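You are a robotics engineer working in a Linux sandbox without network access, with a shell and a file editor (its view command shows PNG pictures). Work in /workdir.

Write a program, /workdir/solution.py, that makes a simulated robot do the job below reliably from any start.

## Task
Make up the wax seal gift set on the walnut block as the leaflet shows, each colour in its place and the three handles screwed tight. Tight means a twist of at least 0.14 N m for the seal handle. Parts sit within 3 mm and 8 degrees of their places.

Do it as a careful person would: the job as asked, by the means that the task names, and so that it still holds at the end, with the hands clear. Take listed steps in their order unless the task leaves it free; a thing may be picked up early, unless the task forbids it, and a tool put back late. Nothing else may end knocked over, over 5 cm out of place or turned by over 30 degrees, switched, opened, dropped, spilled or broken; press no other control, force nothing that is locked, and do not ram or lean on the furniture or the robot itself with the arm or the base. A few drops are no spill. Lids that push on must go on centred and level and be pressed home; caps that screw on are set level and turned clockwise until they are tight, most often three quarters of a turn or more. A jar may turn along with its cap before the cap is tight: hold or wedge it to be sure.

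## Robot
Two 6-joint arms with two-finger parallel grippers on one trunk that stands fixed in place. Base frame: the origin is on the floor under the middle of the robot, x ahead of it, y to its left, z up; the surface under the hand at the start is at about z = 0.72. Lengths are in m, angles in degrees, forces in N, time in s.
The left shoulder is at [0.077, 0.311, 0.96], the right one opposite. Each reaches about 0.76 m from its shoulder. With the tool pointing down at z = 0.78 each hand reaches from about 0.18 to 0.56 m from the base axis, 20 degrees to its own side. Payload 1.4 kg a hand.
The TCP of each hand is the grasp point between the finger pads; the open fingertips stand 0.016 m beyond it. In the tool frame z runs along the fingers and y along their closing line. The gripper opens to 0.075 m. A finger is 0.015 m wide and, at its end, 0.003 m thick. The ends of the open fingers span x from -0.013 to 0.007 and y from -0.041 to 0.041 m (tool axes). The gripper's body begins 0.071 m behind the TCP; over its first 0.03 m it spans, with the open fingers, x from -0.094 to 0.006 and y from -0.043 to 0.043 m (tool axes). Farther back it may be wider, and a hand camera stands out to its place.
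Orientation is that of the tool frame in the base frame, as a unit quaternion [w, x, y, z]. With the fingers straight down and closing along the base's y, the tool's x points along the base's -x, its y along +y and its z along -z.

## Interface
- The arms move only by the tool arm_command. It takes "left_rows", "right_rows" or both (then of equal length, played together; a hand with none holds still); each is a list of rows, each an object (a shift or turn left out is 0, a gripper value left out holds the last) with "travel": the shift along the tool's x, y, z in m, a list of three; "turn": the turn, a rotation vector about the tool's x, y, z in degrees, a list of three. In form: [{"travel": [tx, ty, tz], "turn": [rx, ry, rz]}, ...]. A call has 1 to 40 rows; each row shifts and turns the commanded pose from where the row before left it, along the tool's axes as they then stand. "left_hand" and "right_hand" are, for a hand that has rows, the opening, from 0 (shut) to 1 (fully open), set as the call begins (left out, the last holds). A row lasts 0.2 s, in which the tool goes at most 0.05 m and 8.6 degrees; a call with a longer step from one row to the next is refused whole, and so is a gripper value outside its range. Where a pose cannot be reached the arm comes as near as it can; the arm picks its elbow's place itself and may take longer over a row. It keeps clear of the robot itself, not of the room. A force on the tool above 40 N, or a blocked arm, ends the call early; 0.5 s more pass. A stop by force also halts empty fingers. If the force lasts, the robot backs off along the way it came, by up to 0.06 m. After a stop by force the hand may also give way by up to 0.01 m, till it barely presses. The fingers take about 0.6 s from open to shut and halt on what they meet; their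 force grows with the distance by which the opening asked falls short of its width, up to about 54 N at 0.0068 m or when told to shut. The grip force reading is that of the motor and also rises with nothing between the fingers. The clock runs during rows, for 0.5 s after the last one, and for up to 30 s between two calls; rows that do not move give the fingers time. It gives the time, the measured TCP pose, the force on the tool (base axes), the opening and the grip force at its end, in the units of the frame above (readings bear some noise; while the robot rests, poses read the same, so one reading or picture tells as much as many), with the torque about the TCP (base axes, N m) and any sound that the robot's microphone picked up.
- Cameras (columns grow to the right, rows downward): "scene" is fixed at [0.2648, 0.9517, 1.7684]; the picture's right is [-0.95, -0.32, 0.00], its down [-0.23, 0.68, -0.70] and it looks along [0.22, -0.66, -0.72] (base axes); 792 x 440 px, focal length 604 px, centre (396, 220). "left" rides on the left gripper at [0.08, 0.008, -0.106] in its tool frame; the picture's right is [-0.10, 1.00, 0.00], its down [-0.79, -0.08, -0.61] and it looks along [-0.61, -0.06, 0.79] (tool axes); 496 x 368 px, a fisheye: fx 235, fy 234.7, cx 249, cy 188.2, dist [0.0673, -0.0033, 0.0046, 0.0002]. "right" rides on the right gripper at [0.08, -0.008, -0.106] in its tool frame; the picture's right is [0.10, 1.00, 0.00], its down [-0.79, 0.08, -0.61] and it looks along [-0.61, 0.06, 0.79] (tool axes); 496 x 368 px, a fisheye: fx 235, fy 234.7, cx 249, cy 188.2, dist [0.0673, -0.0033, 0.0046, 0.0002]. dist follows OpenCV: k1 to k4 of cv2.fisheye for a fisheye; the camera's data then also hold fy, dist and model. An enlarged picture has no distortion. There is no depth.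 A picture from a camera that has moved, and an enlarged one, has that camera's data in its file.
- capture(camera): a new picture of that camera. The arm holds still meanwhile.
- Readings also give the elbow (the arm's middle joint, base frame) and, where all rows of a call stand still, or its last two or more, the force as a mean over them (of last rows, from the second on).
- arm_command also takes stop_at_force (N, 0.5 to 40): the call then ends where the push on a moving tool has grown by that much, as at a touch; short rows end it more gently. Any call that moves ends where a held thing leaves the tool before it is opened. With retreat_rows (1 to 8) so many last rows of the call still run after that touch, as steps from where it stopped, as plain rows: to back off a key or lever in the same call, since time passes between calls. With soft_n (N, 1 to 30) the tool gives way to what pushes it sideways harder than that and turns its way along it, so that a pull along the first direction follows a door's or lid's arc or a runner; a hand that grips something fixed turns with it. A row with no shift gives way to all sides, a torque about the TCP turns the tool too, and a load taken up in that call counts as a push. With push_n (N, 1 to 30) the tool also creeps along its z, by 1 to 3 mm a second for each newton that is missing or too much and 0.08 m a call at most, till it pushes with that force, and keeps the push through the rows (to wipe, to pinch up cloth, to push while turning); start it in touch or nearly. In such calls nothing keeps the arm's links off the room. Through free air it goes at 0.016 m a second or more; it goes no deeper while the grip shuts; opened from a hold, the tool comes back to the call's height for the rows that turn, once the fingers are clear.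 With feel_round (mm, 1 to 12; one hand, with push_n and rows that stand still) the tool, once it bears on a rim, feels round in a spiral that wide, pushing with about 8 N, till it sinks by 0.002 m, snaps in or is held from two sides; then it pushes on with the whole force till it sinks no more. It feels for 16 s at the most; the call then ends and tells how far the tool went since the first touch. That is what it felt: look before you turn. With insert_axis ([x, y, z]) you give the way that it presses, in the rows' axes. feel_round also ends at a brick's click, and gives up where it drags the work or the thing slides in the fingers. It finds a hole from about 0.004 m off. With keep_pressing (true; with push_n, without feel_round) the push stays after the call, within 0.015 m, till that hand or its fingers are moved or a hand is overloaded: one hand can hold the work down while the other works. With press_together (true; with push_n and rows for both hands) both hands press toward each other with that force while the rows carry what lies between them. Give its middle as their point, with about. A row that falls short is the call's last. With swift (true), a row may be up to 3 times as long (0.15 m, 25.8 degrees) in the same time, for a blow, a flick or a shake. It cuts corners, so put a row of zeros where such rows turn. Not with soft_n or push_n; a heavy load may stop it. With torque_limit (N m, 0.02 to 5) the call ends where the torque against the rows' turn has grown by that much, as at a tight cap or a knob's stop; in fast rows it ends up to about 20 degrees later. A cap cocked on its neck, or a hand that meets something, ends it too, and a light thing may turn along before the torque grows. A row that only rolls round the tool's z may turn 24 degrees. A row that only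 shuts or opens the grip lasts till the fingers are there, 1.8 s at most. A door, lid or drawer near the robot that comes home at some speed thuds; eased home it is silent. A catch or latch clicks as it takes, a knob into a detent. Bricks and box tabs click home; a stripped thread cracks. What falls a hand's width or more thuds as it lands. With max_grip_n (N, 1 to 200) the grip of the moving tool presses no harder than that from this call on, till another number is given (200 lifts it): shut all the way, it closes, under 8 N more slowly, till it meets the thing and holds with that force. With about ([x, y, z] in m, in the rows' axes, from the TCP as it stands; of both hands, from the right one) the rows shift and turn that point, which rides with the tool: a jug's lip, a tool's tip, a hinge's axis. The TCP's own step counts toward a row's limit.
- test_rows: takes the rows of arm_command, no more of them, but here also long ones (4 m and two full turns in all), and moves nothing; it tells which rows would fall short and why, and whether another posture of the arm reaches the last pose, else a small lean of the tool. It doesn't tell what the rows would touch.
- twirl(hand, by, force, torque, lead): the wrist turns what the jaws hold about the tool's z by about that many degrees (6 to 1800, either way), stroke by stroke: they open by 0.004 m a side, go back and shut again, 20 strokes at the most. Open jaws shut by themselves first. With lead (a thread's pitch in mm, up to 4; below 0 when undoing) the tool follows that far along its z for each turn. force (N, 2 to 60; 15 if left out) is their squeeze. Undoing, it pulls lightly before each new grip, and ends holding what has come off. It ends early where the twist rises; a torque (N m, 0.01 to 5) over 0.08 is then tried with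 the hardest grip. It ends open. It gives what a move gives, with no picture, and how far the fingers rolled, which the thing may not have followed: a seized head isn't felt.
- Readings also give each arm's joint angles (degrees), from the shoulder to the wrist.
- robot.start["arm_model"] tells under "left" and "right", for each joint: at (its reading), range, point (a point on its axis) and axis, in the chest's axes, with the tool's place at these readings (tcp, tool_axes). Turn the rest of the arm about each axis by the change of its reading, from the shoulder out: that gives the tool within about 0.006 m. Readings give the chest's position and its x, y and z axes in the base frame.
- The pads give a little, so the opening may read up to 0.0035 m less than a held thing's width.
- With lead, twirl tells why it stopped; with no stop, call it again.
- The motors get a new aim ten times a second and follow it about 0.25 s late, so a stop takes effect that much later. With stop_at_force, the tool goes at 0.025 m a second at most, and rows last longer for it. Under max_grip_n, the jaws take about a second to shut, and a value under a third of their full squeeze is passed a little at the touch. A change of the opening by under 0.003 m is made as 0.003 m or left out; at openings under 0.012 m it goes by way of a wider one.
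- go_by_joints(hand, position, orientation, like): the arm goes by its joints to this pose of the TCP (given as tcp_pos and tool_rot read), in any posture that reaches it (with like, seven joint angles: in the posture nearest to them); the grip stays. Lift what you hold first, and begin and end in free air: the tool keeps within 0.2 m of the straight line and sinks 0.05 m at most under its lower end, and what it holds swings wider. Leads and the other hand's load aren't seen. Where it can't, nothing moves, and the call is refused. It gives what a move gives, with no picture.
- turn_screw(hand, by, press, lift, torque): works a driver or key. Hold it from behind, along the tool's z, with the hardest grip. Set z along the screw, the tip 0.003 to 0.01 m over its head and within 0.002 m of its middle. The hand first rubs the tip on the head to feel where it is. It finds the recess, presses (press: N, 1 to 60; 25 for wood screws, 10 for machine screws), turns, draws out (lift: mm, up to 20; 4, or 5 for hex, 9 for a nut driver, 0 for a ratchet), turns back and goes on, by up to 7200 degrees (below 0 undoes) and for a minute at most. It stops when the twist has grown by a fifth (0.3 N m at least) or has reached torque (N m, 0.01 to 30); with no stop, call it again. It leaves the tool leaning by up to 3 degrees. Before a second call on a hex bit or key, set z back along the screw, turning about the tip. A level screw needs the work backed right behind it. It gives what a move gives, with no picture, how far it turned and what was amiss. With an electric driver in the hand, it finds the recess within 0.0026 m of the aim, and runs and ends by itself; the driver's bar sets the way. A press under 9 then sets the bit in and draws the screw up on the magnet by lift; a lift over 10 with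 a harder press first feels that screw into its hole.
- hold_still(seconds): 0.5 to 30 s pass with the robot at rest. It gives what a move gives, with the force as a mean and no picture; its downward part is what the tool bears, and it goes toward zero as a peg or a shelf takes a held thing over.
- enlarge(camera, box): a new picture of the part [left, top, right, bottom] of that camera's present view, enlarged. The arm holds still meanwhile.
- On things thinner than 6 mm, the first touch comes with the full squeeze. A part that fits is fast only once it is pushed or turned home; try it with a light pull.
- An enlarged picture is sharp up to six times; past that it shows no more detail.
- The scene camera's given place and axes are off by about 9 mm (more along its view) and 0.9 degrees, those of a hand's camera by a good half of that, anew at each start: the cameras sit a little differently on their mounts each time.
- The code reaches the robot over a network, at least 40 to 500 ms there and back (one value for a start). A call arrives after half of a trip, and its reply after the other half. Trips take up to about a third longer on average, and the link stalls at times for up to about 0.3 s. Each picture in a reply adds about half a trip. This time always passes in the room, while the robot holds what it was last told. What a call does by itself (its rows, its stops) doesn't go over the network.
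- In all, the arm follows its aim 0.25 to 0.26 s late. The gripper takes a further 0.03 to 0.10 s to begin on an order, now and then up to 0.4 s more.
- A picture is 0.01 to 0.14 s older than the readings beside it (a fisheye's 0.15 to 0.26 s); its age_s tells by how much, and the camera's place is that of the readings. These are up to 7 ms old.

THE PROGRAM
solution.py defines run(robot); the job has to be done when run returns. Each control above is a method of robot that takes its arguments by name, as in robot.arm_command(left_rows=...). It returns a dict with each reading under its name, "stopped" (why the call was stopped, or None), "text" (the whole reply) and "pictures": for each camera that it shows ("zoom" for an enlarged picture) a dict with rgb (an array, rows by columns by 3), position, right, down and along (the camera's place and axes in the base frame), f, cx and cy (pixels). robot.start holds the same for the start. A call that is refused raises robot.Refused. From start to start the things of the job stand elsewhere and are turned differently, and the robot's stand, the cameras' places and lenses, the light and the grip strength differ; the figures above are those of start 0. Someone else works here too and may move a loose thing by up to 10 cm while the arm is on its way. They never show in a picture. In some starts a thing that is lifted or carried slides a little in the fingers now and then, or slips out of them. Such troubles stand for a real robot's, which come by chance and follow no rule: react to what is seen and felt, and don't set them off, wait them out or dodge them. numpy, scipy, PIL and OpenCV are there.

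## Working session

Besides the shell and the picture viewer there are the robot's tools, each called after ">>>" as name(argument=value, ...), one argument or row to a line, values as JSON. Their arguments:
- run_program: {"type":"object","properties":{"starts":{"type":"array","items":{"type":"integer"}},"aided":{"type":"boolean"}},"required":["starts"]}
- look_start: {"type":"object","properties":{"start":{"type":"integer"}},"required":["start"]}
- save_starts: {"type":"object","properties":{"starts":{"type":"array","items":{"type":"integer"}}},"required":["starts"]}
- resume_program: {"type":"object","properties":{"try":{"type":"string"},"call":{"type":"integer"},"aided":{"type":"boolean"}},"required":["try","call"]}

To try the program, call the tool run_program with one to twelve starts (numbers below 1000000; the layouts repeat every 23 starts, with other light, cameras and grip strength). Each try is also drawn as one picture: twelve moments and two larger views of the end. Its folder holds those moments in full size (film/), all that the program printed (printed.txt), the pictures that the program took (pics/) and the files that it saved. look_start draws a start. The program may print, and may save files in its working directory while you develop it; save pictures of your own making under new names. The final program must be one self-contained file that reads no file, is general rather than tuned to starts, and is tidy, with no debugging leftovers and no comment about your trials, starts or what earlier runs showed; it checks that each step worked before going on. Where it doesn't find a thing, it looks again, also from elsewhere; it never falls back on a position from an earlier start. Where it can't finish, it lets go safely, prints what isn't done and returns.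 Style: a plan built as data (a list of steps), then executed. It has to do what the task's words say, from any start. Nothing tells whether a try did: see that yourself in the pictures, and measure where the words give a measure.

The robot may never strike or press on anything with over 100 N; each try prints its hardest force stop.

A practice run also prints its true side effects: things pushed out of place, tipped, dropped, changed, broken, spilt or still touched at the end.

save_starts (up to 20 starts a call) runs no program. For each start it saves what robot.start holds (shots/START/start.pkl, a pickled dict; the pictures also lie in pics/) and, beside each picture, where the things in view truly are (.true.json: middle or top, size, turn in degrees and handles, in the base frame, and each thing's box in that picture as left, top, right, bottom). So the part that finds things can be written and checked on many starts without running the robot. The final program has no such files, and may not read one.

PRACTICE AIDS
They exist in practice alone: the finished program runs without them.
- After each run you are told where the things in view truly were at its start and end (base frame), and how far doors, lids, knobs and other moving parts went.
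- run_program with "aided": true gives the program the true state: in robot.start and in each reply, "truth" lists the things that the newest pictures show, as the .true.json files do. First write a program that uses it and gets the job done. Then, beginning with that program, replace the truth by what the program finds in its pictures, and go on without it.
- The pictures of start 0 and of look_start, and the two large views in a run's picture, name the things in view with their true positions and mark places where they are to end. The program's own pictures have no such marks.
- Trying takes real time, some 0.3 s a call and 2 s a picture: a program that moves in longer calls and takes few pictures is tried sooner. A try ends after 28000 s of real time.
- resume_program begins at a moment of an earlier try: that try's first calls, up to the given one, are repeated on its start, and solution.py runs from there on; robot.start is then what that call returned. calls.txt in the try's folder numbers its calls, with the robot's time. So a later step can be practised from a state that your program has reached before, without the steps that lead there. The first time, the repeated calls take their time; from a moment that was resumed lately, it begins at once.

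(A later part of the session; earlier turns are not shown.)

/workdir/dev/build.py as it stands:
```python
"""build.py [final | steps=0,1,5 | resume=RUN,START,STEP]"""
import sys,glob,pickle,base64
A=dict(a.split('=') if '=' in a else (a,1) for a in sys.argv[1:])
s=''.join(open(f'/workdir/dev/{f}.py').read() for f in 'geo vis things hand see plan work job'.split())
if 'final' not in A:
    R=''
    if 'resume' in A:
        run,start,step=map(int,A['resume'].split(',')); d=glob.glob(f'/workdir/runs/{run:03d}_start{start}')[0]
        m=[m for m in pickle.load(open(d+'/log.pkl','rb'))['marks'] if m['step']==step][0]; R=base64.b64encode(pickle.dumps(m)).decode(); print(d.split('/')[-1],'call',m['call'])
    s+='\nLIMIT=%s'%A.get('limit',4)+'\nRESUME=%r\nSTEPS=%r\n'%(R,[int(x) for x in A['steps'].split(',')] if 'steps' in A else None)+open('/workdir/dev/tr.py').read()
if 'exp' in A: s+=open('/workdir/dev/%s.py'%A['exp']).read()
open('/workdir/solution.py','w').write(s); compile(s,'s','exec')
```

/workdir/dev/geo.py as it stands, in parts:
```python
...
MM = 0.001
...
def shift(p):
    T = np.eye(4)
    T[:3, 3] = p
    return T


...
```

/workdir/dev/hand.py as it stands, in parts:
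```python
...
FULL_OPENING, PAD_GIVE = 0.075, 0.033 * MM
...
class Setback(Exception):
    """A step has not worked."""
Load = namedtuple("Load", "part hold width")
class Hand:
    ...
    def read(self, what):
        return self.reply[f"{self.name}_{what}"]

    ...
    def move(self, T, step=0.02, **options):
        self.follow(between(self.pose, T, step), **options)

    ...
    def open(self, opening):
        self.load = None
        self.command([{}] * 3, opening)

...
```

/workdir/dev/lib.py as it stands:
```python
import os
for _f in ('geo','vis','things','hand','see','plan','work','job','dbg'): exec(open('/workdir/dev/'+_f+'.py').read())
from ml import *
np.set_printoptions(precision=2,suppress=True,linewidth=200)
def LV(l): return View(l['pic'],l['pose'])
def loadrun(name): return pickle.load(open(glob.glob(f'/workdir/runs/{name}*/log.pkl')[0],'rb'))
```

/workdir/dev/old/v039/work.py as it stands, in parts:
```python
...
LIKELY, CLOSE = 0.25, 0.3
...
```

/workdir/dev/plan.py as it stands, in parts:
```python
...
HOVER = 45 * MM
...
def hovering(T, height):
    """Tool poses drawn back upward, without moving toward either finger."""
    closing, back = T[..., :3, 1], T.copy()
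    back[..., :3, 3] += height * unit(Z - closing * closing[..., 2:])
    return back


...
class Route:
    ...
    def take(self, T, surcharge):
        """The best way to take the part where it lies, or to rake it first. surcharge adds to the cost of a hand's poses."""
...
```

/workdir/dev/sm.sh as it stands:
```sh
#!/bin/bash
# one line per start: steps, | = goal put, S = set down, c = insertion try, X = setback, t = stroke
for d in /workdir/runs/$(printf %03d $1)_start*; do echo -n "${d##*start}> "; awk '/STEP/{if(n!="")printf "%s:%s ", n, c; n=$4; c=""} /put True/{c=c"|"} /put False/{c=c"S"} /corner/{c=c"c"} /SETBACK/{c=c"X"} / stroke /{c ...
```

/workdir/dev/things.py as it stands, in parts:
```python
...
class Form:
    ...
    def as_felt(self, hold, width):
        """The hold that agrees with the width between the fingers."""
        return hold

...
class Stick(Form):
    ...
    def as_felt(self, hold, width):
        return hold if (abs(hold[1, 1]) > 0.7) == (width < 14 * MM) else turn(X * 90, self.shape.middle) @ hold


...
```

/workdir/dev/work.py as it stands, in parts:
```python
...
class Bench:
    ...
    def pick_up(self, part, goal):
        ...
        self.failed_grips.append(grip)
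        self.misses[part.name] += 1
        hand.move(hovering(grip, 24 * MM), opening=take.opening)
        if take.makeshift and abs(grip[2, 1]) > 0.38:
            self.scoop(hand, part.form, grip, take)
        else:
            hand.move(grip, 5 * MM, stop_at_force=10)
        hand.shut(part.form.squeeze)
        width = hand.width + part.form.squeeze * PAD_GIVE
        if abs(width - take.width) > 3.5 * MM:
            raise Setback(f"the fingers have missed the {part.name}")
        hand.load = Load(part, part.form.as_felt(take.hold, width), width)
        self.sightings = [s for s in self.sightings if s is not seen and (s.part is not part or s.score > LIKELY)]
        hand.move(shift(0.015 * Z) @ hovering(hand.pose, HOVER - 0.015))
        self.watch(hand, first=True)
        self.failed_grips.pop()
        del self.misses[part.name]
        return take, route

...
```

```bash
cd /workdir/dev; python3 - <<'E'
def sub(f, a, b, n=1):
    s = open(f).read(); assert s.count(a) == 1, (f, a, s.count(a))
    open(f, "w").write(s.replace(a, b))
sub("work.py", '''        width = hand.width + part.form.squeeze * PAD_GIVE
        if abs(width - take.width) > 3.5 * MM:
            raise Setback(f"the fingers have missed the {part.name}")
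        hand.load = Load(part, part.form.as_felt(take.hold, width), width)
        self.sightings = [s for s in self.sightings if s is not seen and (s.part is not part or s.score > LIKELY)]
        hand.move(shift(0.015 * Z) @ hovering(hand.pose, HOVER - 0.015))
''', '''        give = part.form.squeeze * PAD_GIVE
        excess = hand.width + give - take.width
        if not -3.5 < excess / MM < (6.5 if take.makeshift else 3.5):
            raise Setback(f"the fingers have missed the {part.name}")
        hand.load = Load(part, take.hold, take.width + excess / 2)
        self.sightings = [s for s in self.sightings if s is not seen and (s.part is not part or s.score > LIKELY)]
        hand.move(shift(0.015 * Z) @ hovering(hand.pose, HOVER - 0.015))
        hand.load = Load(part, part.form.as_felt(take.hold, hand.width + give), hand.width + give)
''')
E
f() { awk "/STEP $2 /,/STEP $3 /" /workdir/runs/040_start$1/trace.txt | grep -v "loc q\|anchor\|settle\|board q" | cut -c1-190 | head -$4; echo ------; }; f 104 5 6 60;  f 103 13 14 50 | grep -v "take\|see"
```

```text
154  321 STEP 5 the purple stick in slot 4 cpu 42
157  327    see purple st 0.74 [ 72 354 -10] t3 TRUE[ 0  0 -2] t0
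157  327  take left  cost 0.1 w13 open27 lean29 roll-3 skew0 room56
161  334    see purple st 0.87 [ 73 354 -11] t1 TRUE[-1  0 -1] t0
161  334  take left  cost -1.5 w13 open27 lean30 roll-0 skew0 room57
168  346   shut w12.1 g22.4 F [-2.4, 0.2, -0.6]
170  349   lag [-0.2  2.3 -3.9]
171  349    fit purple stick q0.75 at [ 73.3 356.1  23.3] t0.2 moved [-0.4 -0.3 -0.1] [0.8 0.1 1.6] TRUE[ 0 -1 -1] t1
171  349  put True [ 0.  15.  -6.8] r[0. 0. 0.]
174  357    fit purple stick q0.80 at [-5.2 17.6 28.7] t1.2 moved [-0.4  1.2 -0.1] [-2.3  0.4  1.8] TRUE[ 3 -1 -2] t1
176  361   lag [-2.1  0.6  1.7]
177  361    fit purple stick q0.78 at [-1.5 17.1  5.2] t0.6 moved [-0.1  0.1 -0.1] [-0.2 -0.   0.1] TRUE[ 2  0 -2] t1
179  365   pressed [-1.8 -0.9  4.9] [ 0.2  0.4 -0.1] F [-4.8, 2.6, 7.1] M [-0.09, 0.08, -0.07] w12.1
180  365    fit purple stick q0.74 at [-2.7 14.4 -3. ] t0.2 moved [-0.3 -0.5 -0.1] [-0.9 -0.   0.3] TRUE[ 4  0 -2] t2
180  365   corner 4.0
182  369   lag [-1.2  0.1  1.8]
183  369    fit purple stick q0.80 at [-0.7 13.9  4.8] t0.5 moved [0.3 0.5 0.1] [ 1.   0.  -0.3] TRUE[ 3  0 -2] t2
185  376   pressed [-1.4 -0.2  4.9] [0.2 0.4 0.1] F [-2.5, -0.1, 10.7] M [-0.1, 0.11, 0.02] w12.1
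186  376    fit purple stick q0.72 at [-2.7 14.5 -3.2] t1.1 moved [-0.1 -1.3 -0. ] [-0.9 -0.   0.2] TRUE[ 4 -1 -2] t2
186  376   corner 4.4
188  380   lag [-0.2 -1.2  1.8]
189  380    fit purple stick q0.81 at [ 0.8 14.   4.4] t0.4 moved [ 0.2  0.3 -0. ] [ 1.1 -0.  -0.2] TRUE[ 3  0 -2] t2
190  390   ! left F [-2.3 -0.1 12.9]  
191  391   ! left F [-2.2 -1.1 11.9]  
191  391   pressed [-1.3  0.2  4.9] [ 0.1  0.2 -0.1] F [-2.2, -1.1, 11.9] M [-0.06, 0.08, 0.05] w12.1
192  391    fit purple stick q0.74 at [-2.1 14.5 -2.7] t2.3 moved [-0.4 -2.2  0. ] [-0.9 -0.   0.5] TRUE[ 4  0 -2] t3
192  391   corner 6.0
194  396   lag [-0.5  1.9  1.7]
195  396    fit purple stick q0.78 at [-1.7 17.4  4.3] t0.3 moved [-0.   0.4  0. ] [ 0.7 -0.   0. ] TRUE[ 4  0 -2] t1
197  400   pressed [-0.3 -0.1  4.9] [ 0.1 -0.2 -0.1] F [-3.2, 1.1, 9.7] M [-0.08, 0.06, -0.03] w12.1
198  400    fit purple stick q0.74 at [-2.8 15.  -2.5] t1.0 moved [ 0.  -0.8 -0. ] [-0.8 -0.   0.5] TRUE[ 4  0 -2] t2
198  400   corner 5.1
200  404   lag [-0.4 -0.1 -0.6]
201  404    fit purple stick q0.77 at [ 1.5 14.7  1.6] t0.8 moved [ 0.2  0.7 -0. ] [ 0.7  0.  -0.3] TRUE[ 3 -1 -2] t2
203  412   pressed [ 5.5 -1.7  6.6] [ 0.1 -1.1 -0.1] F [-1.8, 0.3, 8.8] M [-0.03, -0.07, -0.02] w12.1
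204  412    fit purple stick q0.76 at [ 9.3 14.4 -1.2] t4.0 moved [ 0.2 -2.8 -0.1] [-0.2  0.  -0.1] TRUE[ 4  0 -2] t5
204  412   corner 8.8
206  416   lag [-0.2  0.9  0.1]
207  416    fit purple stick q0.78 at [-1.  14.2  2.7] t0.5 moved [-0.2  0.5 -0.1] [ 0.3 -0.1  0.1] TRUE[ 4  0 -2] t1
208  419   ! left F [-3.5  1.7 13.2]  
209  420   ! left F [-4.5  1.9 13.4]  
209  420   pressed [-1.3  0.1  5.9] [ 0.3  0.6 -0.2] F [-4.5, 1.9, 13.4] M [-0.05, 0.01, 0.02] w12.1
210  420    fit purple stick q0.76 at [-1.  14.4 -1.9] t3.0 moved [-0.8 -3.3  0.1] [-0.1 -0.1 -0.3] TRUE[ 4 -1 -3] t4
210  420   corner 7.2
210  420   corner 7.2
215  428    fit purple stick q0.82 at [-1.8 14.9 -4.9] t0.5 moved [-0.   0.5  0.4] [-1.7 -0.1  1.9] TRUE[ 3 -1 -3] t0
215  428  sits purple stick True 1.6
215  428 STEP 6 the sticks checked cpu 46
------
424  708 STEP 13 the teal handle tight on the square die cpu 83
435  737   shut w25.7 g32.9 F [-0.5, -0.7, 0.4]
437  739   lag [ 0.3 -0.  -2.3]
438  739    fit teal handle q0.56 at [  11.8 -257.4   31.1] t84.8 moved [0.7 4.3 0.1] [ 0.1  0.3 -1.2] TRUE[ 0 -1  0] t84
438  739  put False [-218.2  -88.3  -19.7] r[ 86.1 -38.3  86.2]
441  744    fit teal handle q0.59 at [-216.8  -89.    21.9] t82.4 moved [ 1.4 -3.1  0.3] [ 0.3 -0.5  0.2] TRUE[ 1 -4 -1] t82
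441  744    fit teal handle q0.59 at [-217.1  -88.6   21.7] t82.6 moved [ 2.2 -4.   0.5] [-0.  -0.1 -0. ] TRUE[ 2 -4 -1] t82
445  750   pressed [-2.4  1.1  6.5] [ 0.4  1.  -0.3] F [-1.2, -1.3, 9.9] M [-0.04, 0.02, 0.0] w25.6
461  779   shut w25.6 g33.2 F [-1.9, 0.3, 0.4]
463  781   lag [-0.  -0.1 -2. ]
464  781    fit teal handle q0.86 at [-218.8  -74.9   24.5] t86.3 moved [-3.3  2.6 -0.2] [ 0.2  0.2 -0.8] TRUE[-1 -3 -1] t83
464  781  put True [ 36.  -40.   14.2] r[  -0.   -0. -132.]
469  795    fit teal handle q0.85 at [ 30.8 -45.3  42.2] t0.8 moved [-0.1  0.2  2.1] [-0.1 -0.2  0.1] TRUE[ 3  0 -1] t2
469  795    fit teal handle q0.85 at [ 30.8 -45.4  42.2] t1.0 moved [-0.3  0.3  0.4] [-0.  -0.2  0.1] TRUE[ 3  0 -1] t2
471  798   lag [-0.1 -1.3  0.9]
472  798    fit teal handle q0.81 at [ 36.6 -40.5  23. ] t0.1 moved [ 0.2 -0.1  0.4] [-0. -0. -0.] TRUE[ 1 -1 -1] t3
472  798    fit teal handle q0.80 at [ 36.6 -40.7  23. ] t0.1 moved [ 0.   0.  -2.6] [ 0.  0. -0.] TRUE[ 1 -1 -1] t3
474  801   pressed [2.1 1.6 6.3] [ 0.9 -0.4 -0.2] F [-3.9, -2.4, 2.9] M [-0.05, 0.07, -0.03] w25.4
475  801    fit teal handle q0.78 at [ 37.1 -35.2  18.4] t0.4 moved [-0.9  0.6  1.6] [-0.3 -0.5 -0.1] TRUE[ 2 -2  0] t2
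475  801    fit teal handle q0.78 at [ 36.9 -35.5  18.5] t0.8 moved [-1.4  0.9  0.2] [-0.3 -0.4  0. ] TRUE[ 2 -2  0] t2
475  801   corner 4.4
478  805   lag [-0.3  0.3  0.2]
479  805    fit teal handle q0.78 at [ 35.5 -41.   21.9] t0.5 moved [ 0.5 -0.3  0.2] [-0.  -0.1 -0.1] TRUE[ 2 -1  0] t3
479  805    fit teal handle q0.77 at [ 35.3 -41.3  21.9] t0.1 moved [0.  0.  2.1] [ 0. -0. -0.] TRUE[ 2 -1  0] t3
481  811   pressed [2.9 2.9 6.4] [ 1.1 -0.9  0.2] F [1.2, 0.6, 2.8] M [-0.07, 0.06, -0.03] w25.4
482  811    fit teal handle q0.70 at [ 40.4 -39.1  18.3] t1.2 moved [-2.4  1.4  3.8] [-0.5 -1.   0. ] TRUE[ 1 -2  0] t1
482  811    fit teal handle q0.71 at [ 40.2 -39.4  18.4] t1.8 moved [-2.9  1.8  5.2] [-0.5 -0.9  0.1] TRUE[ 1 -2  0] t1
482  811   corner 4.5
484  815   lag [ 1.  -0.5  1.2]
485  815    fit teal handle q0.69 at [ 35.1 -39.   23.2] t0.5 moved [ 0.5 -0.3  0.3] [-0.  -0.1 -0.1] TRUE[ 2 -1 -1] t3
485  815    fit teal handle q0.69 at [ 35.  -39.3  23.2] t0.0 moved [ 0.1 -0.1  2.6] [ 0. -0. -0.] TRUE[ 2 -1 -1] t3
487  824   pressed [3.9 2.6 6.5] [ 1.1 -1.4  0.3] F [2.4, 1.4, 2.3] M [-0.05, 0.07, 0.05] w25.4
488  824    fit teal handle q0.68 at [ 42.1 -40.6  18.3] t0.8 moved [-2.   1.6 -1.2] [-0.6 -0.8 -0.1] TRUE[ 2 -1  0] t1
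488  824    fit teal handle q0.69 at [ 41.9 -41.1  18.4] t1.7 moved [-2.7  2.1  0.8] [-0.6 -0.9  0. ] TRUE[ 2 -1  0] t1
488  824   corner 4.4
490  828   lag [0.  0.3 0.4]
491  828    fit teal handle q0.72 at [ 34.5 -40.9  22.5] t0.8 moved [ 0.8 -0.5 -1.1] [ 0.   0.  -0.1] TRUE[ 2 -2  0] t2
491  828    fit teal handle q0.71 at [ 34.3 -41.3  22.6] t0.3 moved [ 0.3 -0.1  1.2] [ 0.1  0.  -0. ] TRUE[ 2 -2  0] t2
493  834   pressed [1.4 1.8 3.1] [ 0.6 -0.5  0.2] F [2.8, 1.8, 0.5] M [-0.03, 0.02, 0.03] w25.4
494  834    fit teal handle q0.70 at [ 36.  -40.2  14.3] t1.1 moved [-1.3  1.1 -1.7] [-0.5 -0.5 -0.2] TRUE[ 1 -1  0] t1
494  834    fit teal handle q0.70 at [ 35.7 -40.7  14.4] t1.8 moved [-1.9  1.5 -0. ] [-0.5 -0.6 -0. ] TRUE[ 1 -1  0] t1
494  834   corner 0.5
------
```

```bash
cd /workdir/dev; OMP_NUM_THREADS=1 python3 c62.py; python3 build.py limit=14
```

```text
20
the teal handle stays out of reach
68
```

>>> run_program(
  starts=[115,118,119,120,123,125,130,133,134,131],
  aided=true,
)

```text
start 115: the program ran to its end; ended at 1900 s after 933 calls; force stops 0; side effects: none; picture: runs/041_start115/film.png
truly, at the start (base frame, m): square seal die middle [0.613, -0.254, 0.741], turned 72.0 degrees; hexagonal seal die middle [0.413, -0.155, 0.741], turned 159.0 degrees; triangular seal die middle [0.627, -0.07, 0.741], turned -99.0 degrees; sealing wax stick middle [0.577, 0.241, 0.736], turned 92.0 degrees; sealing wax stick middle [0.608, 0.33, 0.736], turned 32.0 degrees; sealing wax stick middle [0.516, 0.423, 0.726], turned -143.0 degrees; sealing wax stick middle [0.456, 0.225, 0.736], turned -112.0 degrees; tea light middle [0.399, 0.154, 0.737], turned -70.0 degrees; seal handle middle [0.459, -0.295, 0.741], turned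 -10.0 degrees; seal handle middle [0.646, -0.311, 0.736], turned 4.0 degrees; seal handle middle [0.503, -0.213, 0.743], turned -177.0 degrees; folded blue t-shirt middle [0.29, -0.747, 0.751], turned -89.0 degrees; round stamp middle [0.46, -0.67, 0.736], turned -90.0 degrees; folded blue t-shirt middle [0.294, -0.754, 0.73], turned -91.0 degrees
truly, at the end (base frame, m): square seal die middle [0.552, -0.015, 0.753], turned 87.0 degrees; hexagonal seal die middle [0.552, -0.075, 0.753], turned 85.0 degrees; triangular seal die middle [0.489, -0.015, 0.753], turned -92.0 degrees; sealing wax stick middle [0.517, 0.13, 0.748], turned 90.0 degrees; sealing wax stick middle [0.516, 0.1, 0.748], turned 90.0 degrees; sealing wax stick middle [0.516, 0.07, 0.748], turned -90.0 degrees; sealing wax stick middle [0.517, 0.04, 0.748], turned -90.0 degrees; tea light middle [0.481, -0.074, 0.749], turned -72.0 degrees; seal handle middle [0.552, -0.015, 0.795], turned 163.0 degrees; seal handle middle [0.552, -0.075, 0.795], turned -151.0 degrees; seal handle middle [0.484, -0.015, 0.795], turned -173.0 degrees; round stamp middle [0.46, -0.67, 0.736], turned -90.0 degrees; folded blue t-shirt middle [0.29, -0.747, 0.751], turned -89.0 degrees; folded blue t-shirt middle [0.294, -0.754, 0.73], turned -91.0 degrees

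start 118: the program ran to its end; ended at 1962 s after 1024 calls; force stops 0; side effects: none; picture: runs/041_start118/film.png
truly, at the start (base frame, m): square seal die middle [0.618, -0.188, 0.741], turned -130.0 degrees; hexagonal seal die middle [0.601, -0.094, 0.741], turned 22.0 degrees; triangular seal die middle [0.368, -0.106, 0.727], turned 95.0 degrees; sealing wax stick middle [0.469, 0.367, 0.736], turned -108.0 degrees; sealing wax stick middle [0.43, 0.508, 0.734], turned -180.0 degrees; sealing wax stick middle [0.384, 0.171, 0.726], turned 4.0 degrees; sealing wax stick middle [0.583, 0.437, 0.736], turned -166.0 degrees; tea light middle [0.561, 0.337, 0.737], turned 34.0 degrees; seal handle middle [0.394, -0.239, 0.739], turned -143.0 degrees; seal handle middle [0.48, -0.11, 0.741], turned -91.0 degrees; seal handle middle [0.66, 0.041, 0.734], turned -43.0 degrees; walnut gift block middle [0.515, 0.125, 0.738], turned -90.0 degrees; seal set kit board middle [0.515, 0.125, 0.732], turned -90.0 degrees
truly, at the end (base frame, m): square seal die middle [0.553, 0.086, 0.753], turned -93.0 degrees; hexagonal seal die middle [0.553, 0.026, 0.753], turned 25.0 degrees; triangular seal die middle [0.482, 0.082, 0.753], turned 148.0 degrees; sealing wax stick middle [0.518, 0.231, 0.748], turned -90.0 degrees; sealing wax stick middle [0.517, 0.201, 0.748], turned 90.0 degrees; sealing wax stick middle [0.517, 0.17, 0.748], turned 90.0 degrees; sealing wax stick middle [0.516, 0.142, 0.748], turned -90.0 degrees; tea light middle [0.481, 0.027, 0.749], turned -38.0 degrees; seal handle middle [0.553, 0.086, 0.795], turned -134.0 degrees; seal handle middle [0.553, 0.026, 0.795], turned -86.0 degrees; seal handle middle [0.485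, 0.086, 0.795], turned -130.0 degrees; folded blue t-shirt middle [0.29, -0.647, 0.751], turned -89.0 degrees; round stamp middle [0.46, -0.57, 0.736], turned -90.0 degrees; folded blue t-shirt middle [0.294, -0.654, 0.73], turned -91.0 degrees
Setback on the way to the purple stick in slot 4: the purple stick has slipped

start 119: the program ran to its end; ended at 1849 s after 974 calls; force stops 0; side effects: none; picture: runs/041_start119/film.png
truly, at the start (base frame, m): square seal die middle [0.482, -0.426, 0.741], turned 67.0 degrees; hexagonal seal die middle [0.446, -0.282, 0.741], turned 125.0 degrees; triangular seal die middle [0.377, -0.157, 0.732], turned 87.0 degrees; sealing wax stick middle [0.371, 0.113, 0.726], turned -5.0 degrees; sealing wax stick middle [0.49, 0.132, 0.736], turned 83.0 degrees; sealing wax stick middle [0.627, 0.231, 0.736], turned -16.0 degrees; sealing wax stick middle [0.427, 0.31, 0.727], turned 95.0 degrees; tea light middle [0.531, 0.318, 0.728], turned -30.0 degrees; seal handle middle [0.663, -0.263, 0.732], turned 16.0 degrees; seal handle middle [0.289, -0.133, 0.732], turned 43.0 degrees; seal handle middle [0.54, -0.317, 0.747], turned -76.0 degrees; walnut gift block middle [0.515, -0.075, 0.738], turned -90.0 degrees; seal set kit board middle [0.515, -0.075, 0.732], turned -90.0 degrees
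truly, at the end (base frame, m): square seal die middle [0.552, -0.114, 0.753], turned 87.0 degrees; hexagonal seal die middle [0.552, -0.174, 0.753], turned 145.0 degrees; triangular seal die middle [0.482, -0.11, 0.753], turned 28.0 degrees; sealing wax stick middle [0.517, 0.03, 0.748], turned -89.0 degrees; sealing wax stick middle [0.517, 0.001, 0.748], turned 90.0 degrees; sealing wax stick middle [0.517, -0.03, 0.748], turned -90.0 degrees; sealing wax stick middle [0.517, -0.06, 0.748], turned 90.0 degrees; tea light middle [0.48, -0.173, 0.749], turned 177.0 degrees; seal handle middle [0.552, -0.114, 0.795], turned 115.0 degrees; seal handle middle [0.552, -0.174, 0.795], turned -157.0 degrees; seal handle middle [0.484, -0.114, 0.795], turned -113.0 degrees; round stamp middle [0.46, -0.77, 0.736], turned -90.0 degrees; folded blue t-shirt middle [0.29, -0.847, 0.751], turned -89.0 degrees
truly, parts that move: embossing roller carrier plate slides from 0 (shut) to 250 (open) mm: 0 at the start, 0 to 0 on the way, 0 at the end
Setback on the way to the blue stick in slot 3: the fingers have missed the blue stick

start 120: the program ran to its end; ended at 1591 s after 867 calls; force stops 0; side effects: none; picture: runs/041_start120/film.png
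truly, at the start (base frame, m): square seal die middle [0.628, -0.286, 0.741], turned -38.0 degrees; hexagonal seal die middle [0.614, -0.364, 0.741], turned -111.0 degrees; triangular seal die middle [0.509, -0.332, 0.741], turned 164.0 degrees; sealing wax stick middle [0.46, 0.315, 0.727], turned -84.0 degrees; sealing wax stick middle [0.594, 0.301, 0.735], turned -53.0 degrees; sealing wax stick middle [0.426, 0.079, 0.736], turned -87.0 degrees; sealing wax stick middle [0.492, 0.213, 0.736], turned -29.0 degrees; tea light middle [0.376, 0.186, 0.728], turned -57.0 degrees; seal handle middle [0.602, -0.296, 0.741], turned -161.0 degrees; seal handle middle [0.389, -0.306, 0.738], turned 119.0 degrees; seal handle middle [0.464, -0.417, 0.741], turned -104.0 degrees; folded blue t-shirt middle [0.29, -0.847, 0.751], turned -89.0 degrees; round stamp middle [0.46, -0.77, 0.736], turned -90.0 degrees; folded blue t-shirt middle [0.294, -0.854, 0.73], turned -91.0 degrees
truly, at the end (base frame, m): square seal die middle [0.552, -0.114, 0.753], turned -3.0 degrees; hexagonal seal die middle [0.552, -0.174, 0.753], turned -94.0 degrees; triangular seal die middle [0.489, -0.114, 0.753], turned -92.0 degrees; sealing wax stick middle [0.517, 0.031, 0.748], turned -90.0 degrees; sealing wax stick middle [0.517, 0.001, 0.748], turned -90.0 degrees; sealing wax stick middle [0.517, -0.029, 0.748], turned -90.0 degrees; sealing wax stick middle [0.517, -0.059, 0.748], turned -90.0 degrees; tea light middle [0.48, -0.173, 0.749], turned 141.0 degrees; seal handle middle [0.552, -0.114, 0.795], turned 46.0 degrees; seal handle middle [0.552, -0.174, 0.795], turned -142.0 degrees; seal handle middle [0.484, -0.114, 0.795], turned -109.0 degrees; round stamp middle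 [0.46, -0.77, 0.736], turned -90.0 degrees
truly, parts that move: embossing roller carrier plate slides from 0 (shut) to 250 (open) mm: 0 at the start, 0 to 0 on the way, 0 at the end

start 123: the program ran to its end; ended at 1751 s after 953 calls; force stops 0; side effects: none; picture: runs/041_start123/film.png
truly, at the start (base frame, m): square seal die middle [0.423, -0.366, 0.732], turned 38.0 degrees; hexagonal seal die middle [0.648, -0.039, 0.737], turned 97.0 degrees; sealing wax stick middle [0.418, 0.303, 0.736], turned 85.0 degrees; sealing wax stick middle [0.513, 0.272, 0.736], turned -176.0 degrees; sealing wax stick middle [0.5, 0.367, 0.736], turned 134.0 degrees; sealing wax stick middle [0.375, 0.395, 0.727], turned 163.0 degrees; tea light middle [0.604, 0.264, 0.737], turned -147.0 degrees; seal handle middle [0.419, -0.274, 0.741], turned -138.0 degrees; seal handle middle [0.43, -0.22, 0.741], turned -111.0 degrees; seal handle middle [0.529, -0.27, 0.743], turned -154.0 degrees; walnut gift block middle [0.515, 0.025, 0.738], turned -90.0 degrees; seal set kit board middle [0.515, 0.025, 0.732], turned -90.0 degrees
truly, at the end (base frame, m): square seal die middle [0.552, -0.014, 0.753], turned 177.0 degrees; hexagonal seal die middle [0.552, -0.074, 0.753], turned 85.0 degrees; triangular seal die middle [0.489, -0.014, 0.753], turned -92.0 degrees; sealing wax stick middle [0.516, 0.131, 0.748], turned 90.0 degrees; sealing wax stick middle [0.517, 0.102, 0.748], turned -90.0 degrees; sealing wax stick middle [0.517, 0.071, 0.748], turned 90.0 degrees; sealing wax stick middle [0.517, 0.042, 0.748], turned 90.0 degrees; tea light middle [0.48, -0.071, 0.749], turned 158.0 degrees; seal handle middle [0.552, -0.014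, 0.795], turned -109.0 degrees; seal handle middle [0.552, -0.074, 0.795], turned -90.0 degrees; seal handle middle [0.484, -0.014, 0.795], turned 54.0 degrees; round stamp middle [0.46, -0.67, 0.736], turned -90.0 degrees; folded blue t-shirt middle [0.29, -0.747, 0.751], turned -89.0 degrees; folded blue t-shirt middle [0.294, -0.754, 0.73], turned -91.0 degrees
Setback on the way to the yellow handle tight on the triangular die: the yellow handle has slipped
Setback on the way to the yellow handle tight on the triangular die: the yellow handle has slipped

start 125: the program ran to its end; ended at 2025 s after 1022 calls; force stops 0; side effects: none; picture: runs/041_start125/film.png
truly, at the start (base frame, m): square seal die middle [0.397, -0.039, 0.741], turned 130.0 degrees; hexagonal seal die middle [0.378, -0.215, 0.732], turned 137.0 degrees; triangular seal die middle [0.447, -0.245, 0.741], turned -139.0 degrees; sealing wax stick middle [0.465, 0.415, 0.736], turned -85.0 degrees; sealing wax stick middle [0.494, 0.328, 0.736], turned -104.0 degrees; sealing wax stick middle [0.381, 0.345, 0.734], turned 67.0 degrees; sealing wax stick middle [0.375, 0.219, 0.734], turned -105.0 degrees; tea light middle [0.507, 0.493, 0.737], turned -117.0 degrees; seal handle middle [0.588, -0.309, 0.732], turned 123.0 degrees; seal handle middle [0.714, -0.033, 0.732], turned -99.0 degrees; seal handle middle [0.387, 0.081, 0.736], turned 143.0 degrees; folded blue t-shirt middle [0.29, -0.647, 0.751], turned -89.0 degrees; round stamp middle [0.46, -0.57, 0.736], turned -90.0 degrees; folded blue t-shirt middle [0.294, -0.654, 0.73], turned -91.0 degrees; walnut gift block middle [0.515, 0.125, 0.738], turned -90.0 degrees; seal set kit board middle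 [0.515, 0.125, 0.732], turned -90.0 degrees
truly, at the end (base frame, m): square seal die middle [0.553, 0.084, 0.753], turned 177.0 degrees; hexagonal seal die middle [0.553, 0.024, 0.753], turned 85.0 degrees; triangular seal die middle [0.49, 0.084, 0.753], turned -92.0 degrees; sealing wax stick middle [0.517, 0.229, 0.748], turned -90.0 degrees; sealing wax stick middle [0.516, 0.2, 0.748], turned -90.0 degrees; sealing wax stick middle [0.517, 0.169, 0.748], turned 90.0 degrees; sealing wax stick middle [0.517, 0.139, 0.748], turned -90.0 degrees; tea light middle [0.481, 0.027, 0.749], turned 163.0 degrees; seal handle middle [0.553, 0.084, 0.795], turned 122.0 degrees; seal handle middle [0.553, 0.024, 0.795], turned -10.0 degrees; seal handle middle [0.485, 0.084, 0.795], turned 106.0 degrees; folded blue t-shirt middle [0.29, -0.647, 0.751], turned -89.0 degrees; folded blue t-shirt middle [0.294, -0.654, 0.73], turned -91.0 degrees; round stamp middle [0.46, -0.57, 0.736], turned -90.0 degrees; walnut gift block middle [0.517, 0.124, 0.738], turned -90.0 degrees
Setback on the way to the purple stick in slot 4: not in place: purple stick

start 130: the program ran to its end; ended at 1948 s after 1084 calls; force stops 0; side effects: none; picture: runs/041_start130/film.png
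truly, at the start (base frame, m): square seal die middle [0.651, -0.201, 0.732], turned -79.0 degrees; hexagonal seal die middle [0.439, -0.05, 0.741], turned 39.0 degrees; triangular seal die middle [0.389, -0.139, 0.74], turned -37.0 degrees; sealing wax stick middle [0.587, 0.35, 0.736], turned 99.0 degrees; sealing wax stick middle [0.419, 0.311, 0.736], turned -110.0 degrees; sealing wax stick middle [0.454, 0.409, 0.736], turned 162.0 degrees; sealing wax stick middle [0.561, 0.293, 0.736], turned 71.0 degrees; tea light middle [0.55, 0.472, 0.737], turned -107.0 degrees; seal handle middle [0.649, -0.013, 0.738], turned 22.0 degrees; seal handle middle [0.59, -0.126, 0.743], turned 55.0 degrees; seal handle middle [0.273, -0.262, 0.732], turned -169.0 degrees; walnut gift block middle [0.515, 0.125, 0.738], turned -90.0 degrees; seal set kit board middle [0.515, 0.125, 0.732], turned -90.0 degrees
truly, at the end (base frame, m): square seal die middle [0.552, 0.086, 0.753], turned -3.0 degrees; hexagonal seal die middle [0.551, 0.026, 0.753], turned -35.0 degrees; triangular seal die middle [0.481, 0.09, 0.753], turned 28.0 degrees; sealing wax stick middle [0.516, 0.231, 0.748], turned 89.0 degrees; sealing wax stick middle [0.516, 0.201, 0.748], turned -91.0 degrees; sealing wax stick middle [0.517, 0.171, 0.748], turned 90.0 degrees; sealing wax stick middle [0.516, 0.141, 0.748], turned 89.0 degrees; tea light middle [0.479, 0.029, 0.749], turned -176.0 degrees; seal handle middle [0.552, 0.086, 0.795], turned -84.0 degrees; seal handle middle [0.551, 0.026, 0.795], turned -124.0 degrees; seal handle middle [0.484, 0.086, 0.795], turned 61.0 degrees; round stamp middle [0.46, -0.57, 0.736], turned -90.0 degrees; folded blue t-shirt middle [0.29, -0.647,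 0.751], turned -89.0 degrees; folded blue t-shirt middle [0.294, -0.654, 0.73], turned -91.0 degrees; walnut gift block middle [0.516, 0.126, 0.738], turned -90.0 degrees
Setback on the way to the pink handle tight on the hexagonal die: the pink handle does not go in
Setback on the way to the yellow handle tight on the triangular die: the yellow handle does not go in
Setback on the way to the yellow handle tight on the triangular die: the yellow handle has slipped

start 133: the program ran to its end; ended at 1608 s after 880 calls; force stops 0; side effects: none; picture: runs/041_start133/film.png
truly, at the start (base frame, m): square seal die middle [0.381, 0.0, 0.736], turned -7.0 degrees; hexagonal seal die middle [0.65, -0.05, 0.732], turned -88.0 degrees; triangular seal die middle [0.649, -0.263, 0.732], turned 56.0 degrees; sealing wax stick middle [0.377, 0.298, 0.727], turned -9.0 degrees; sealing wax stick middle [0.465, 0.265, 0.736], turned -94.0 degrees; sealing wax stick middle [0.452, 0.453, 0.735], turned 146.0 degrees; sealing wax stick middle [0.504, 0.348, 0.736], turned 150.0 degrees; tea light middle [0.61, 0.314, 0.737], turned -49.0 degrees; seal handle middle [0.516, -0.241, 0.745], turned 177.0 degrees; seal handle middle [0.429, -0.134, 0.741], turned -162.0 degrees; seal handle middle [0.524, -0.199, 0.743], turned 168.0 degrees; folded blue t-shirt middle [0.29, -0.697, 0.751], turned -89.0 degrees; folded blue t-shirt middle [0.294, -0.704, 0.73], turned -91.0 degrees; round stamp middle [0.46, -0.62, 0.736], turned -90.0 degrees
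truly, at the end (base frame, m): square seal die middle [0.553, 0.036, 0.753], turned -93.0 degrees; hexagonal seal die middle [0.553, -0.024, 0.753], turned -95.0 degrees; triangular seal die middle [0.482, 0.04, 0.753], turned 28.0 degrees; sealing wax stick middle [0.517, 0.181, 0.748], turned -90.0 degrees; sealing wax stick middle [0.516, 0.15, 0.748], turned -90.0 degrees; sealing wax stick middle [0.517, 0.121, 0.748], turned 90.0 degrees; sealing wax stick middle [0.517, 0.091, 0.748], turned 90.0 degrees; tea light middle [0.481, -0.022, 0.749], turned -121.0 degrees; seal handle middle [0.553, 0.036, 0.795], turned -107.0 degrees; seal handle middle [0.553, -0.024, 0.795], turned -139.0 degrees; seal handle middle [0.485, 0.036, 0.795], turned 161.0 degrees; round stamp middle [0.46, -0.62, 0.736], turned -90.0 degrees; folded blue t-shirt middle [0.29, -0.697, 0.751], turned -89.0 degrees; folded blue t-shirt middle [0.294, -0.704, 0.73], turned -91.0 degrees

start 134: the program ran to its end; ended at 2036 s after 1082 calls; force stops 0; side effects: none; picture: runs/041_start134/film.png
truly, at the start (base frame, m): square seal die middle [0.429, -0.091, 0.732], turned -104.0 degrees; hexagonal seal die middle [0.683, -0.186, 0.741], turned -75.0 degrees; triangular seal die middle [0.477, -0.23, 0.741], turned -89.0 degrees; sealing wax stick middle [0.605, 0.468, 0.733], turned 164.0 degrees; sealing wax stick middle [0.551, 0.271, 0.736], turned 77.0 degrees; sealing wax stick middle [0.548, 0.457, 0.735], turned 174.0 degrees; sealing wax stick middle [0.572, 0.333, 0.736], turned 88.0 degrees; tea light middle [0.637, 0.275, 0.737], turned 20.0 degrees; seal handle middle [0.577, -0.123, 0.745], turned -141.0 degrees; seal handle middle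 [0.392, 0.048, 0.732], turned 22.0 degrees; seal handle middle [0.488, -0.303, 0.736], turned -51.0 degrees; walnut gift block middle [0.565, 0.075, 0.738], turned -90.0 degrees; seal set kit board middle [0.565, 0.075, 0.732], turned -90.0 degrees
truly, at the end (base frame, m): square seal die middle [0.603, 0.035, 0.753], turned -93.0 degrees; hexagonal seal die middle [0.603, -0.025, 0.753], turned -34.0 degrees; triangular seal die middle [0.54, 0.035, 0.753], turned -92.0 degrees; sealing wax stick middle [0.568, 0.18, 0.748], turned 90.0 degrees; sealing wax stick middle [0.568, 0.15, 0.748], turned 90.0 degrees; sealing wax stick middle [0.566, 0.12, 0.748], turned 90.0 degrees; sealing wax stick middle [0.568, 0.09, 0.748], turned 90.0 degrees; tea light middle [0.532, -0.024, 0.749], turned -14.0 degrees; seal handle middle [0.603, 0.035, 0.795], turned -108.0 degrees; seal handle middle [0.603, -0.025, 0.795], turned -172.0 degrees; seal handle middle [0.535, 0.035, 0.795], turned 109.0 degrees; folded blue t-shirt middle [0.34, -0.697, 0.751], turned -89.0 degrees; folded blue t-shirt middle [0.344, -0.704, 0.73], turned -91.0 degrees; round stamp middle [0.51, -0.62, 0.736], turned -90.0 degrees
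Setback on the way to the teal handle tight on the square die: the teal handle has slipped

start 131: the program ran to its end; ended at 2235 s after 1114 calls; force stops 0; side effects: none; picture: runs/041_start131/film.png
truly, at the start (base frame, m): square seal die middle [0.669, 0.001, 0.741], turned 178.0 degrees; hexagonal seal die middle [0.483, -0.119, 0.741], turned 158.0 degrees; triangular seal die middle [0.454, 0.09, 0.741], turned 171.0 degrees; sealing wax stick middle [0.562, 0.358, 0.736], turned 88.0 degrees; sealing wax stick middle [0.679, 0.336, 0.736], turned 12.0 degrees; sealing wax stick middle [0.634, 0.428, 0.736], turned -94.0 degrees; sealing wax stick middle [0.423, 0.22, 0.726], turned 13.0 degrees; tea light middle [0.542, 0.255, 0.737], turned 90.0 degrees; seal handle middle [0.418, -0.24, 0.732], turned -174.0 degrees; seal handle middle [0.508, -0.248, 0.741], turned 170.0 degrees; seal handle middle [0.473, -0.297, 0.739], turned -17.0 degrees; folded blue t-shirt middle [0.34, -0.697, 0.751], turned -89.0 degrees; folded blue t-shirt middle [0.344, -0.704, 0.73], turned -91.0 degrees; round stamp middle [0.51, -0.62, 0.736], turned -90.0 degrees
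truly, at the end (base frame, m): square seal die middle [0.603, 0.035, 0.753], turned 177.0 degrees; hexagonal seal die middle [0.603, -0.025, 0.753], turned -154.0 degrees; triangular seal die middle [0.54, 0.035, 0.753], turned -92.0 degrees; sealing wax stick middle [0.568, 0.18, 0.748], turned 90.0 degrees; sealing wax stick middle [0.568, 0.151, 0.748], turned 90.0 degrees; sealing wax stick middle [0.568, 0.12, 0.748], turned -90.0 degrees; sealing wax stick middle [0.568, 0.09, 0.748], turned 90.0 degrees; tea light middle [0.532, -0.023, 0.749], turned 51.0 degrees; seal handle middle [0.603, 0.035, 0.795], turned 137.0 degrees; seal handle middle [0.603, -0.025, 0.795], turned -127.0 degrees; seal handle middle [0.535, 0.035, 0.795], turned -85.0 degrees; folded blue t-shirt middle [0.34, -0.697, 0.751], turned -89.0 degrees; folded blue t-shirt middle [0.344, -0.704, 0.73], turned -91.0 degrees; round stamp middle [0.51, -0.62, 0.736], turned -90.0 degrees
Setback on the way to the yellow handle tight on the triangular die: the yellow handle does not show on its die
```

```bash
cd /workdir/dev; ./sm.sh 41; f() { awk "/STEP $2 /,/STEP $3 /" /workdir/runs/041_start$1/trace.txt | grep -v "loc q\|anchor\|settle\|board q" | cut -c1-190 | head -$4; echo ------; }; f 131 15 16 70 | grep -v "take\|see"
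```

```text
115> 2:|c 3:|c 4:S|cccc 5:|c 7:|c 8:|c 9:|c 10:|c 13:|cT 14:S|cT 15:S|cT [933 1900 END cpu 117 rss 310]
118> 2:|c 3:|c 4:S|c 5:X 5:|c 7:|c 8:|c 9:|cc 10:S|c 12:S 13:S|ccT 14:S|cccT 15:|cT [1024 1962 END cpu 132 rss 314]
119> 2:SS|c 3:|c 4:X 4:|c 5:|cc 7:S|c 8:|c 9:|c 10:|c 13:S|cT 14:S|cT 15:|ccT [974 1849 END cpu 119 rss 325]
120> 2:|c 3:|c 4:|c 5:|c 7:S|c 8:|c 9:|c 10:|cc 13:S|cT 14:|ccT 15:|cT [867 1591 END cpu 104 rss 319]
123> 2:|c 3:|c 4:|c 5:|c 7:|c 8:|c 9:|cc 10:|c 13:|ccccT 14:|cccT 15:|X 15:XSX 15:S|cT [953 1751 END cpu 131 rss 316]
125> 2:|c 3:|c 4:|c 5:|cccccccX 5:|c 7:|c 8:|c 9:|c 10:|c 12:S 13:S|ccT 14:|cccT 15:|cT [1022 2024 END cpu 141 rss 322]
130> 2:|c 3:|c 4:|c 5:|c 7:|c 8:|c 9:|ccc 10:|c 12:S 13:|cT 14:S|ccccccXS 14:|ccT 15:|ccccccXS 15:X 15:|cccT [1084 1948 END cpu 140 rss 326]
131> 2:|c 3:S|c 4:|c 5:S|c 7:|c 8:|cccc 9:|c 10:|c 13:|cT 14:|ccT 15:|ccTX 15:|cT [1114 2235 END cpu 134 rss 328]
133> 2:|c 3:|c 4:|c 5:|c 7:|c 8:|c 9:|cccc 10:|c 13:S|cT 14:|cT 15:|cT [880 1608 END cpu 98 rss 300]
134> 2:|cc 3:|c 4:|cccc 5:|c 7:|cc 8:|c 9:|cccc 10:|c 13:S|X 13:|ccT 14:S|cT 15:|cT [1082 2036 END cpu 127 rss 313]
844 1628 STEP 15 the yellow handle tight on the triangular die cpu 101
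855 1651   shut w25.3 g35.8 F [0.8, -0.8, 1.0]
857 1654   lag [ 0.7 -1.1 -2.3]
858 1654    fit yellow handle q0.72 at [ -82.6 -341.8   36.9] t99.2 moved [-0.9  8.5  3.1] [-0.   1.  -1.3] TRUE[1 1 0] t98
858 1654  put True [-32.  -40.   14.2] r[  -0.   -0. -132.]
862 1667    fit yellow handle q0.68 at [-35.7 -41.1  41.1] t6.5 moved [-5.   3.   9.6] [ 2.2  5.9 -1.6] TRUE[ 1 -6  2] t1
862 1667    fit yellow handle q0.61 at [-36.4 -44.1  42.6] t1.3 moved [-0.6  0.2 -0.3] [-0.1 -0.2  0.1] TRUE[3 0 0] t1
862 1667    fit yellow handle q0.68 at [-35.7 -41.1  41.1] t6.5 chosen TRUE[ 1 -6  2] t1
864 1672   lag [-1.   0.2 -0.9]
865 1672    fit yellow handle q0.57 at [-33.9 -39.5  20.7] t3.3 moved [-2.7  1.   7.6] [0.2 0.4 0.4] TRUE[-1 -6  1] t6
865 1672    fit yellow handle q0.52 at [-33.2 -38.   20.3] t0.8 moved [-0.1 -0.8  2.6] [-0.2  0.2  0.1] TRUE[ 0 -6  1] t6
865 1672    fit yellow handle q0.57 at [-33.9 -39.5  20.7] t3.3 chosen TRUE[-1 -6  1] t6
867 1676   pressed [1.7 1.5 4.9] [ 0.8 -0.8  0.3] F [-2.6, -1.7, 3.5] M [-0.05, 0.03, 0.01] w25.3
868 1676    fit yellow handle q0.48 at [-28.5 -40.3  17.6] t0.9 moved [-0.8 -0.1  5.6] [-0.5 -0.2 -0.3] TRUE[-1 -6  0] t10
868 1676    fit yellow handle q0.47 at [-28.7 -40.7  17.7] t0.7 moved [-1.4  0.2  5. ] [-0.5 -0.2 -0.2] TRUE[-1 -6  0] t10
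868 1676    fit yellow handle q0.51 at [-28.2 -39.6  20. ] t7.7 moved [ 5.8 -3.  -2.2] [-2.2 -3.8  1.8] TRUE[ 1 -2 -2] t10
868 1676    fit yellow handle q0.47 at [-28.7 -40.7  17.7] t0.7 chosen TRUE[-1 -6  0] t10
868 1676   corner 3.6
870 1680   lag [ 0.4 -0.6 -0.1]
871 1680    fit yellow handle q0.51 at [-32.6 -38.6  21.1] t1.4 moved [ 1.4 -0.8  2.6] [-0.  -0.2 -0.2] TRUE[-1 -6  0] t10
871 1680    fit yellow handle q0.49 at [-33.1 -39.4  21.2] t0.2 moved [0.1 0.1 1. ] [ 0.  -0.1 -0.1] TRUE[-1 -6  0] t10
871 1680    fit yellow handle q0.50 at [-32.4 -38.1  21.1] t1.9 moved [ 2.  -0.8 -5. ] [ 0.  -0.  -0.2] TRUE[-1 -6  0] t10
871 1680    fit yellow handle q0.49 at [-33.1 -39.4  21.2] t0.2 chosen TRUE[-1 -6  0] t10
873 1687   pressed [0.6 1.1 2.3] [ 0.2 -0.6  0.3] F [-0.5, -1.0, 2.4] M [-0.08, 0.01, 0.03] w25.3
874 1687    fit yellow handle q0.44 at [-30.3 -39.6  14.2] t1.2 moved [ 0.9  0.1 -3.4] [-0.5 -0.6 -0.1] TRUE[-1 -5  0] t10
874 1687    fit yellow handle q0.42 at [-30.4 -39.8  14.2] t0.1 moved [-0.3  0.7 -1.2] [-0.2 -0.1 -0.1] TRUE[-2 -5  0] t10
874 1687    fit yellow handle q0.44 at [-30.2 -39.3  14.2] t1.6 moved [ 1.2 -0.  -2.9] [-0.5 -0.6 -0.1] TRUE[-1 -5  0] t10
874 1687    fit yellow handle q0.42 at [-30.4 -39.8  14.2] t0.1 chosen TRUE[-2 -5  0] t10
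874 1687   corner 0.0
877 1693  stroke left 150 lean40
882 1709    fit triangular die q0.80 at [-31.4 -39.9  -6.3] t1.9 moved [-1.9  0.3  0.3] [0.7 0.5 0.5] TRUE[ 7  0 -1] t0
882 1709    fit yellow handle q0.07 at [-31.1 -39.3  15.4] t0.7 moved [1.5 0.2 0.3] [ 0.4 -1.   0.8] TRUE[69  0 -6] t0
882 1709 SETBACK the yellow handle does not show on its die
882 1709 RECOVER 
885 1716 STEP 15 the yellow handle tight on the triangular die cpu 107
888 1724    fit yellow handle q0.15 at [-29.5 -38.6  13.5] t2.8 moved [ 0.4 -2.8  0.3] [ 0.7  1.2 -0.8] TRUE[69  0 -4] t0
888 1724  sits yellow handle False 1.5
892 1730    fit yellow handle q0.14 at [-32.3 -38.9  13.8] t1.6 moved [-1.4  0.7  0.4] [ 0.2  2.1 -0.4] TRUE[70 -1 -4] t0
892 1730  sits yellow handle False 1.5
896 1737    fit yellow handle q0.11 at [-35.1 -42.2  13.1] t6.0 moved [-3.7  4.7  0.1] [-0.   0.2 -1.3] TRUE[70  1 -3] t0
896 1737  sits yellow handle False 1.5
899 1742    fit triangular die q0.68 at [-31.5 -39.9  -6. ] t0.9 moved [ 0.6 -0.7  0.6] [0.4 0.  0.8] TRUE[ 8  1 -1] t0
899 1742  sits triangular die True 1.1
951 1836   shut w25.8 g35.9 F [-0.7, -0.8, 2.7]
953 1839   lag [-0.9  1.  -1.2]
954 1839    fit yellow handle q0.58 at [-98.8 124.7  36. ] t96.8 moved [ 2.6 -0.1  1.1] [ 0.3  0.  -0.3] TRUE[ 3  0 -1] t96
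954 1839  put True [-32.  -40.   14.2] r[ 0.  0. 78.]
957 1849    fit yellow handle q0.61 at [-33.4 -39.1  40.9] t1.3 moved [ 0.3  0.  -1.1] [ 0.1 -0.1 -0.5] TRUE[3 0 1] t1
957 1849    fit yellow handle q0.62 at [-33.5 -39.1  41.3] t1.2 moved [0.1 0.1 0.2] [ 0.1  0.1 -0. ] TRUE[3 0 0] t1
959 1854   lag [ 0.4  0.2 -1. ]
------
```

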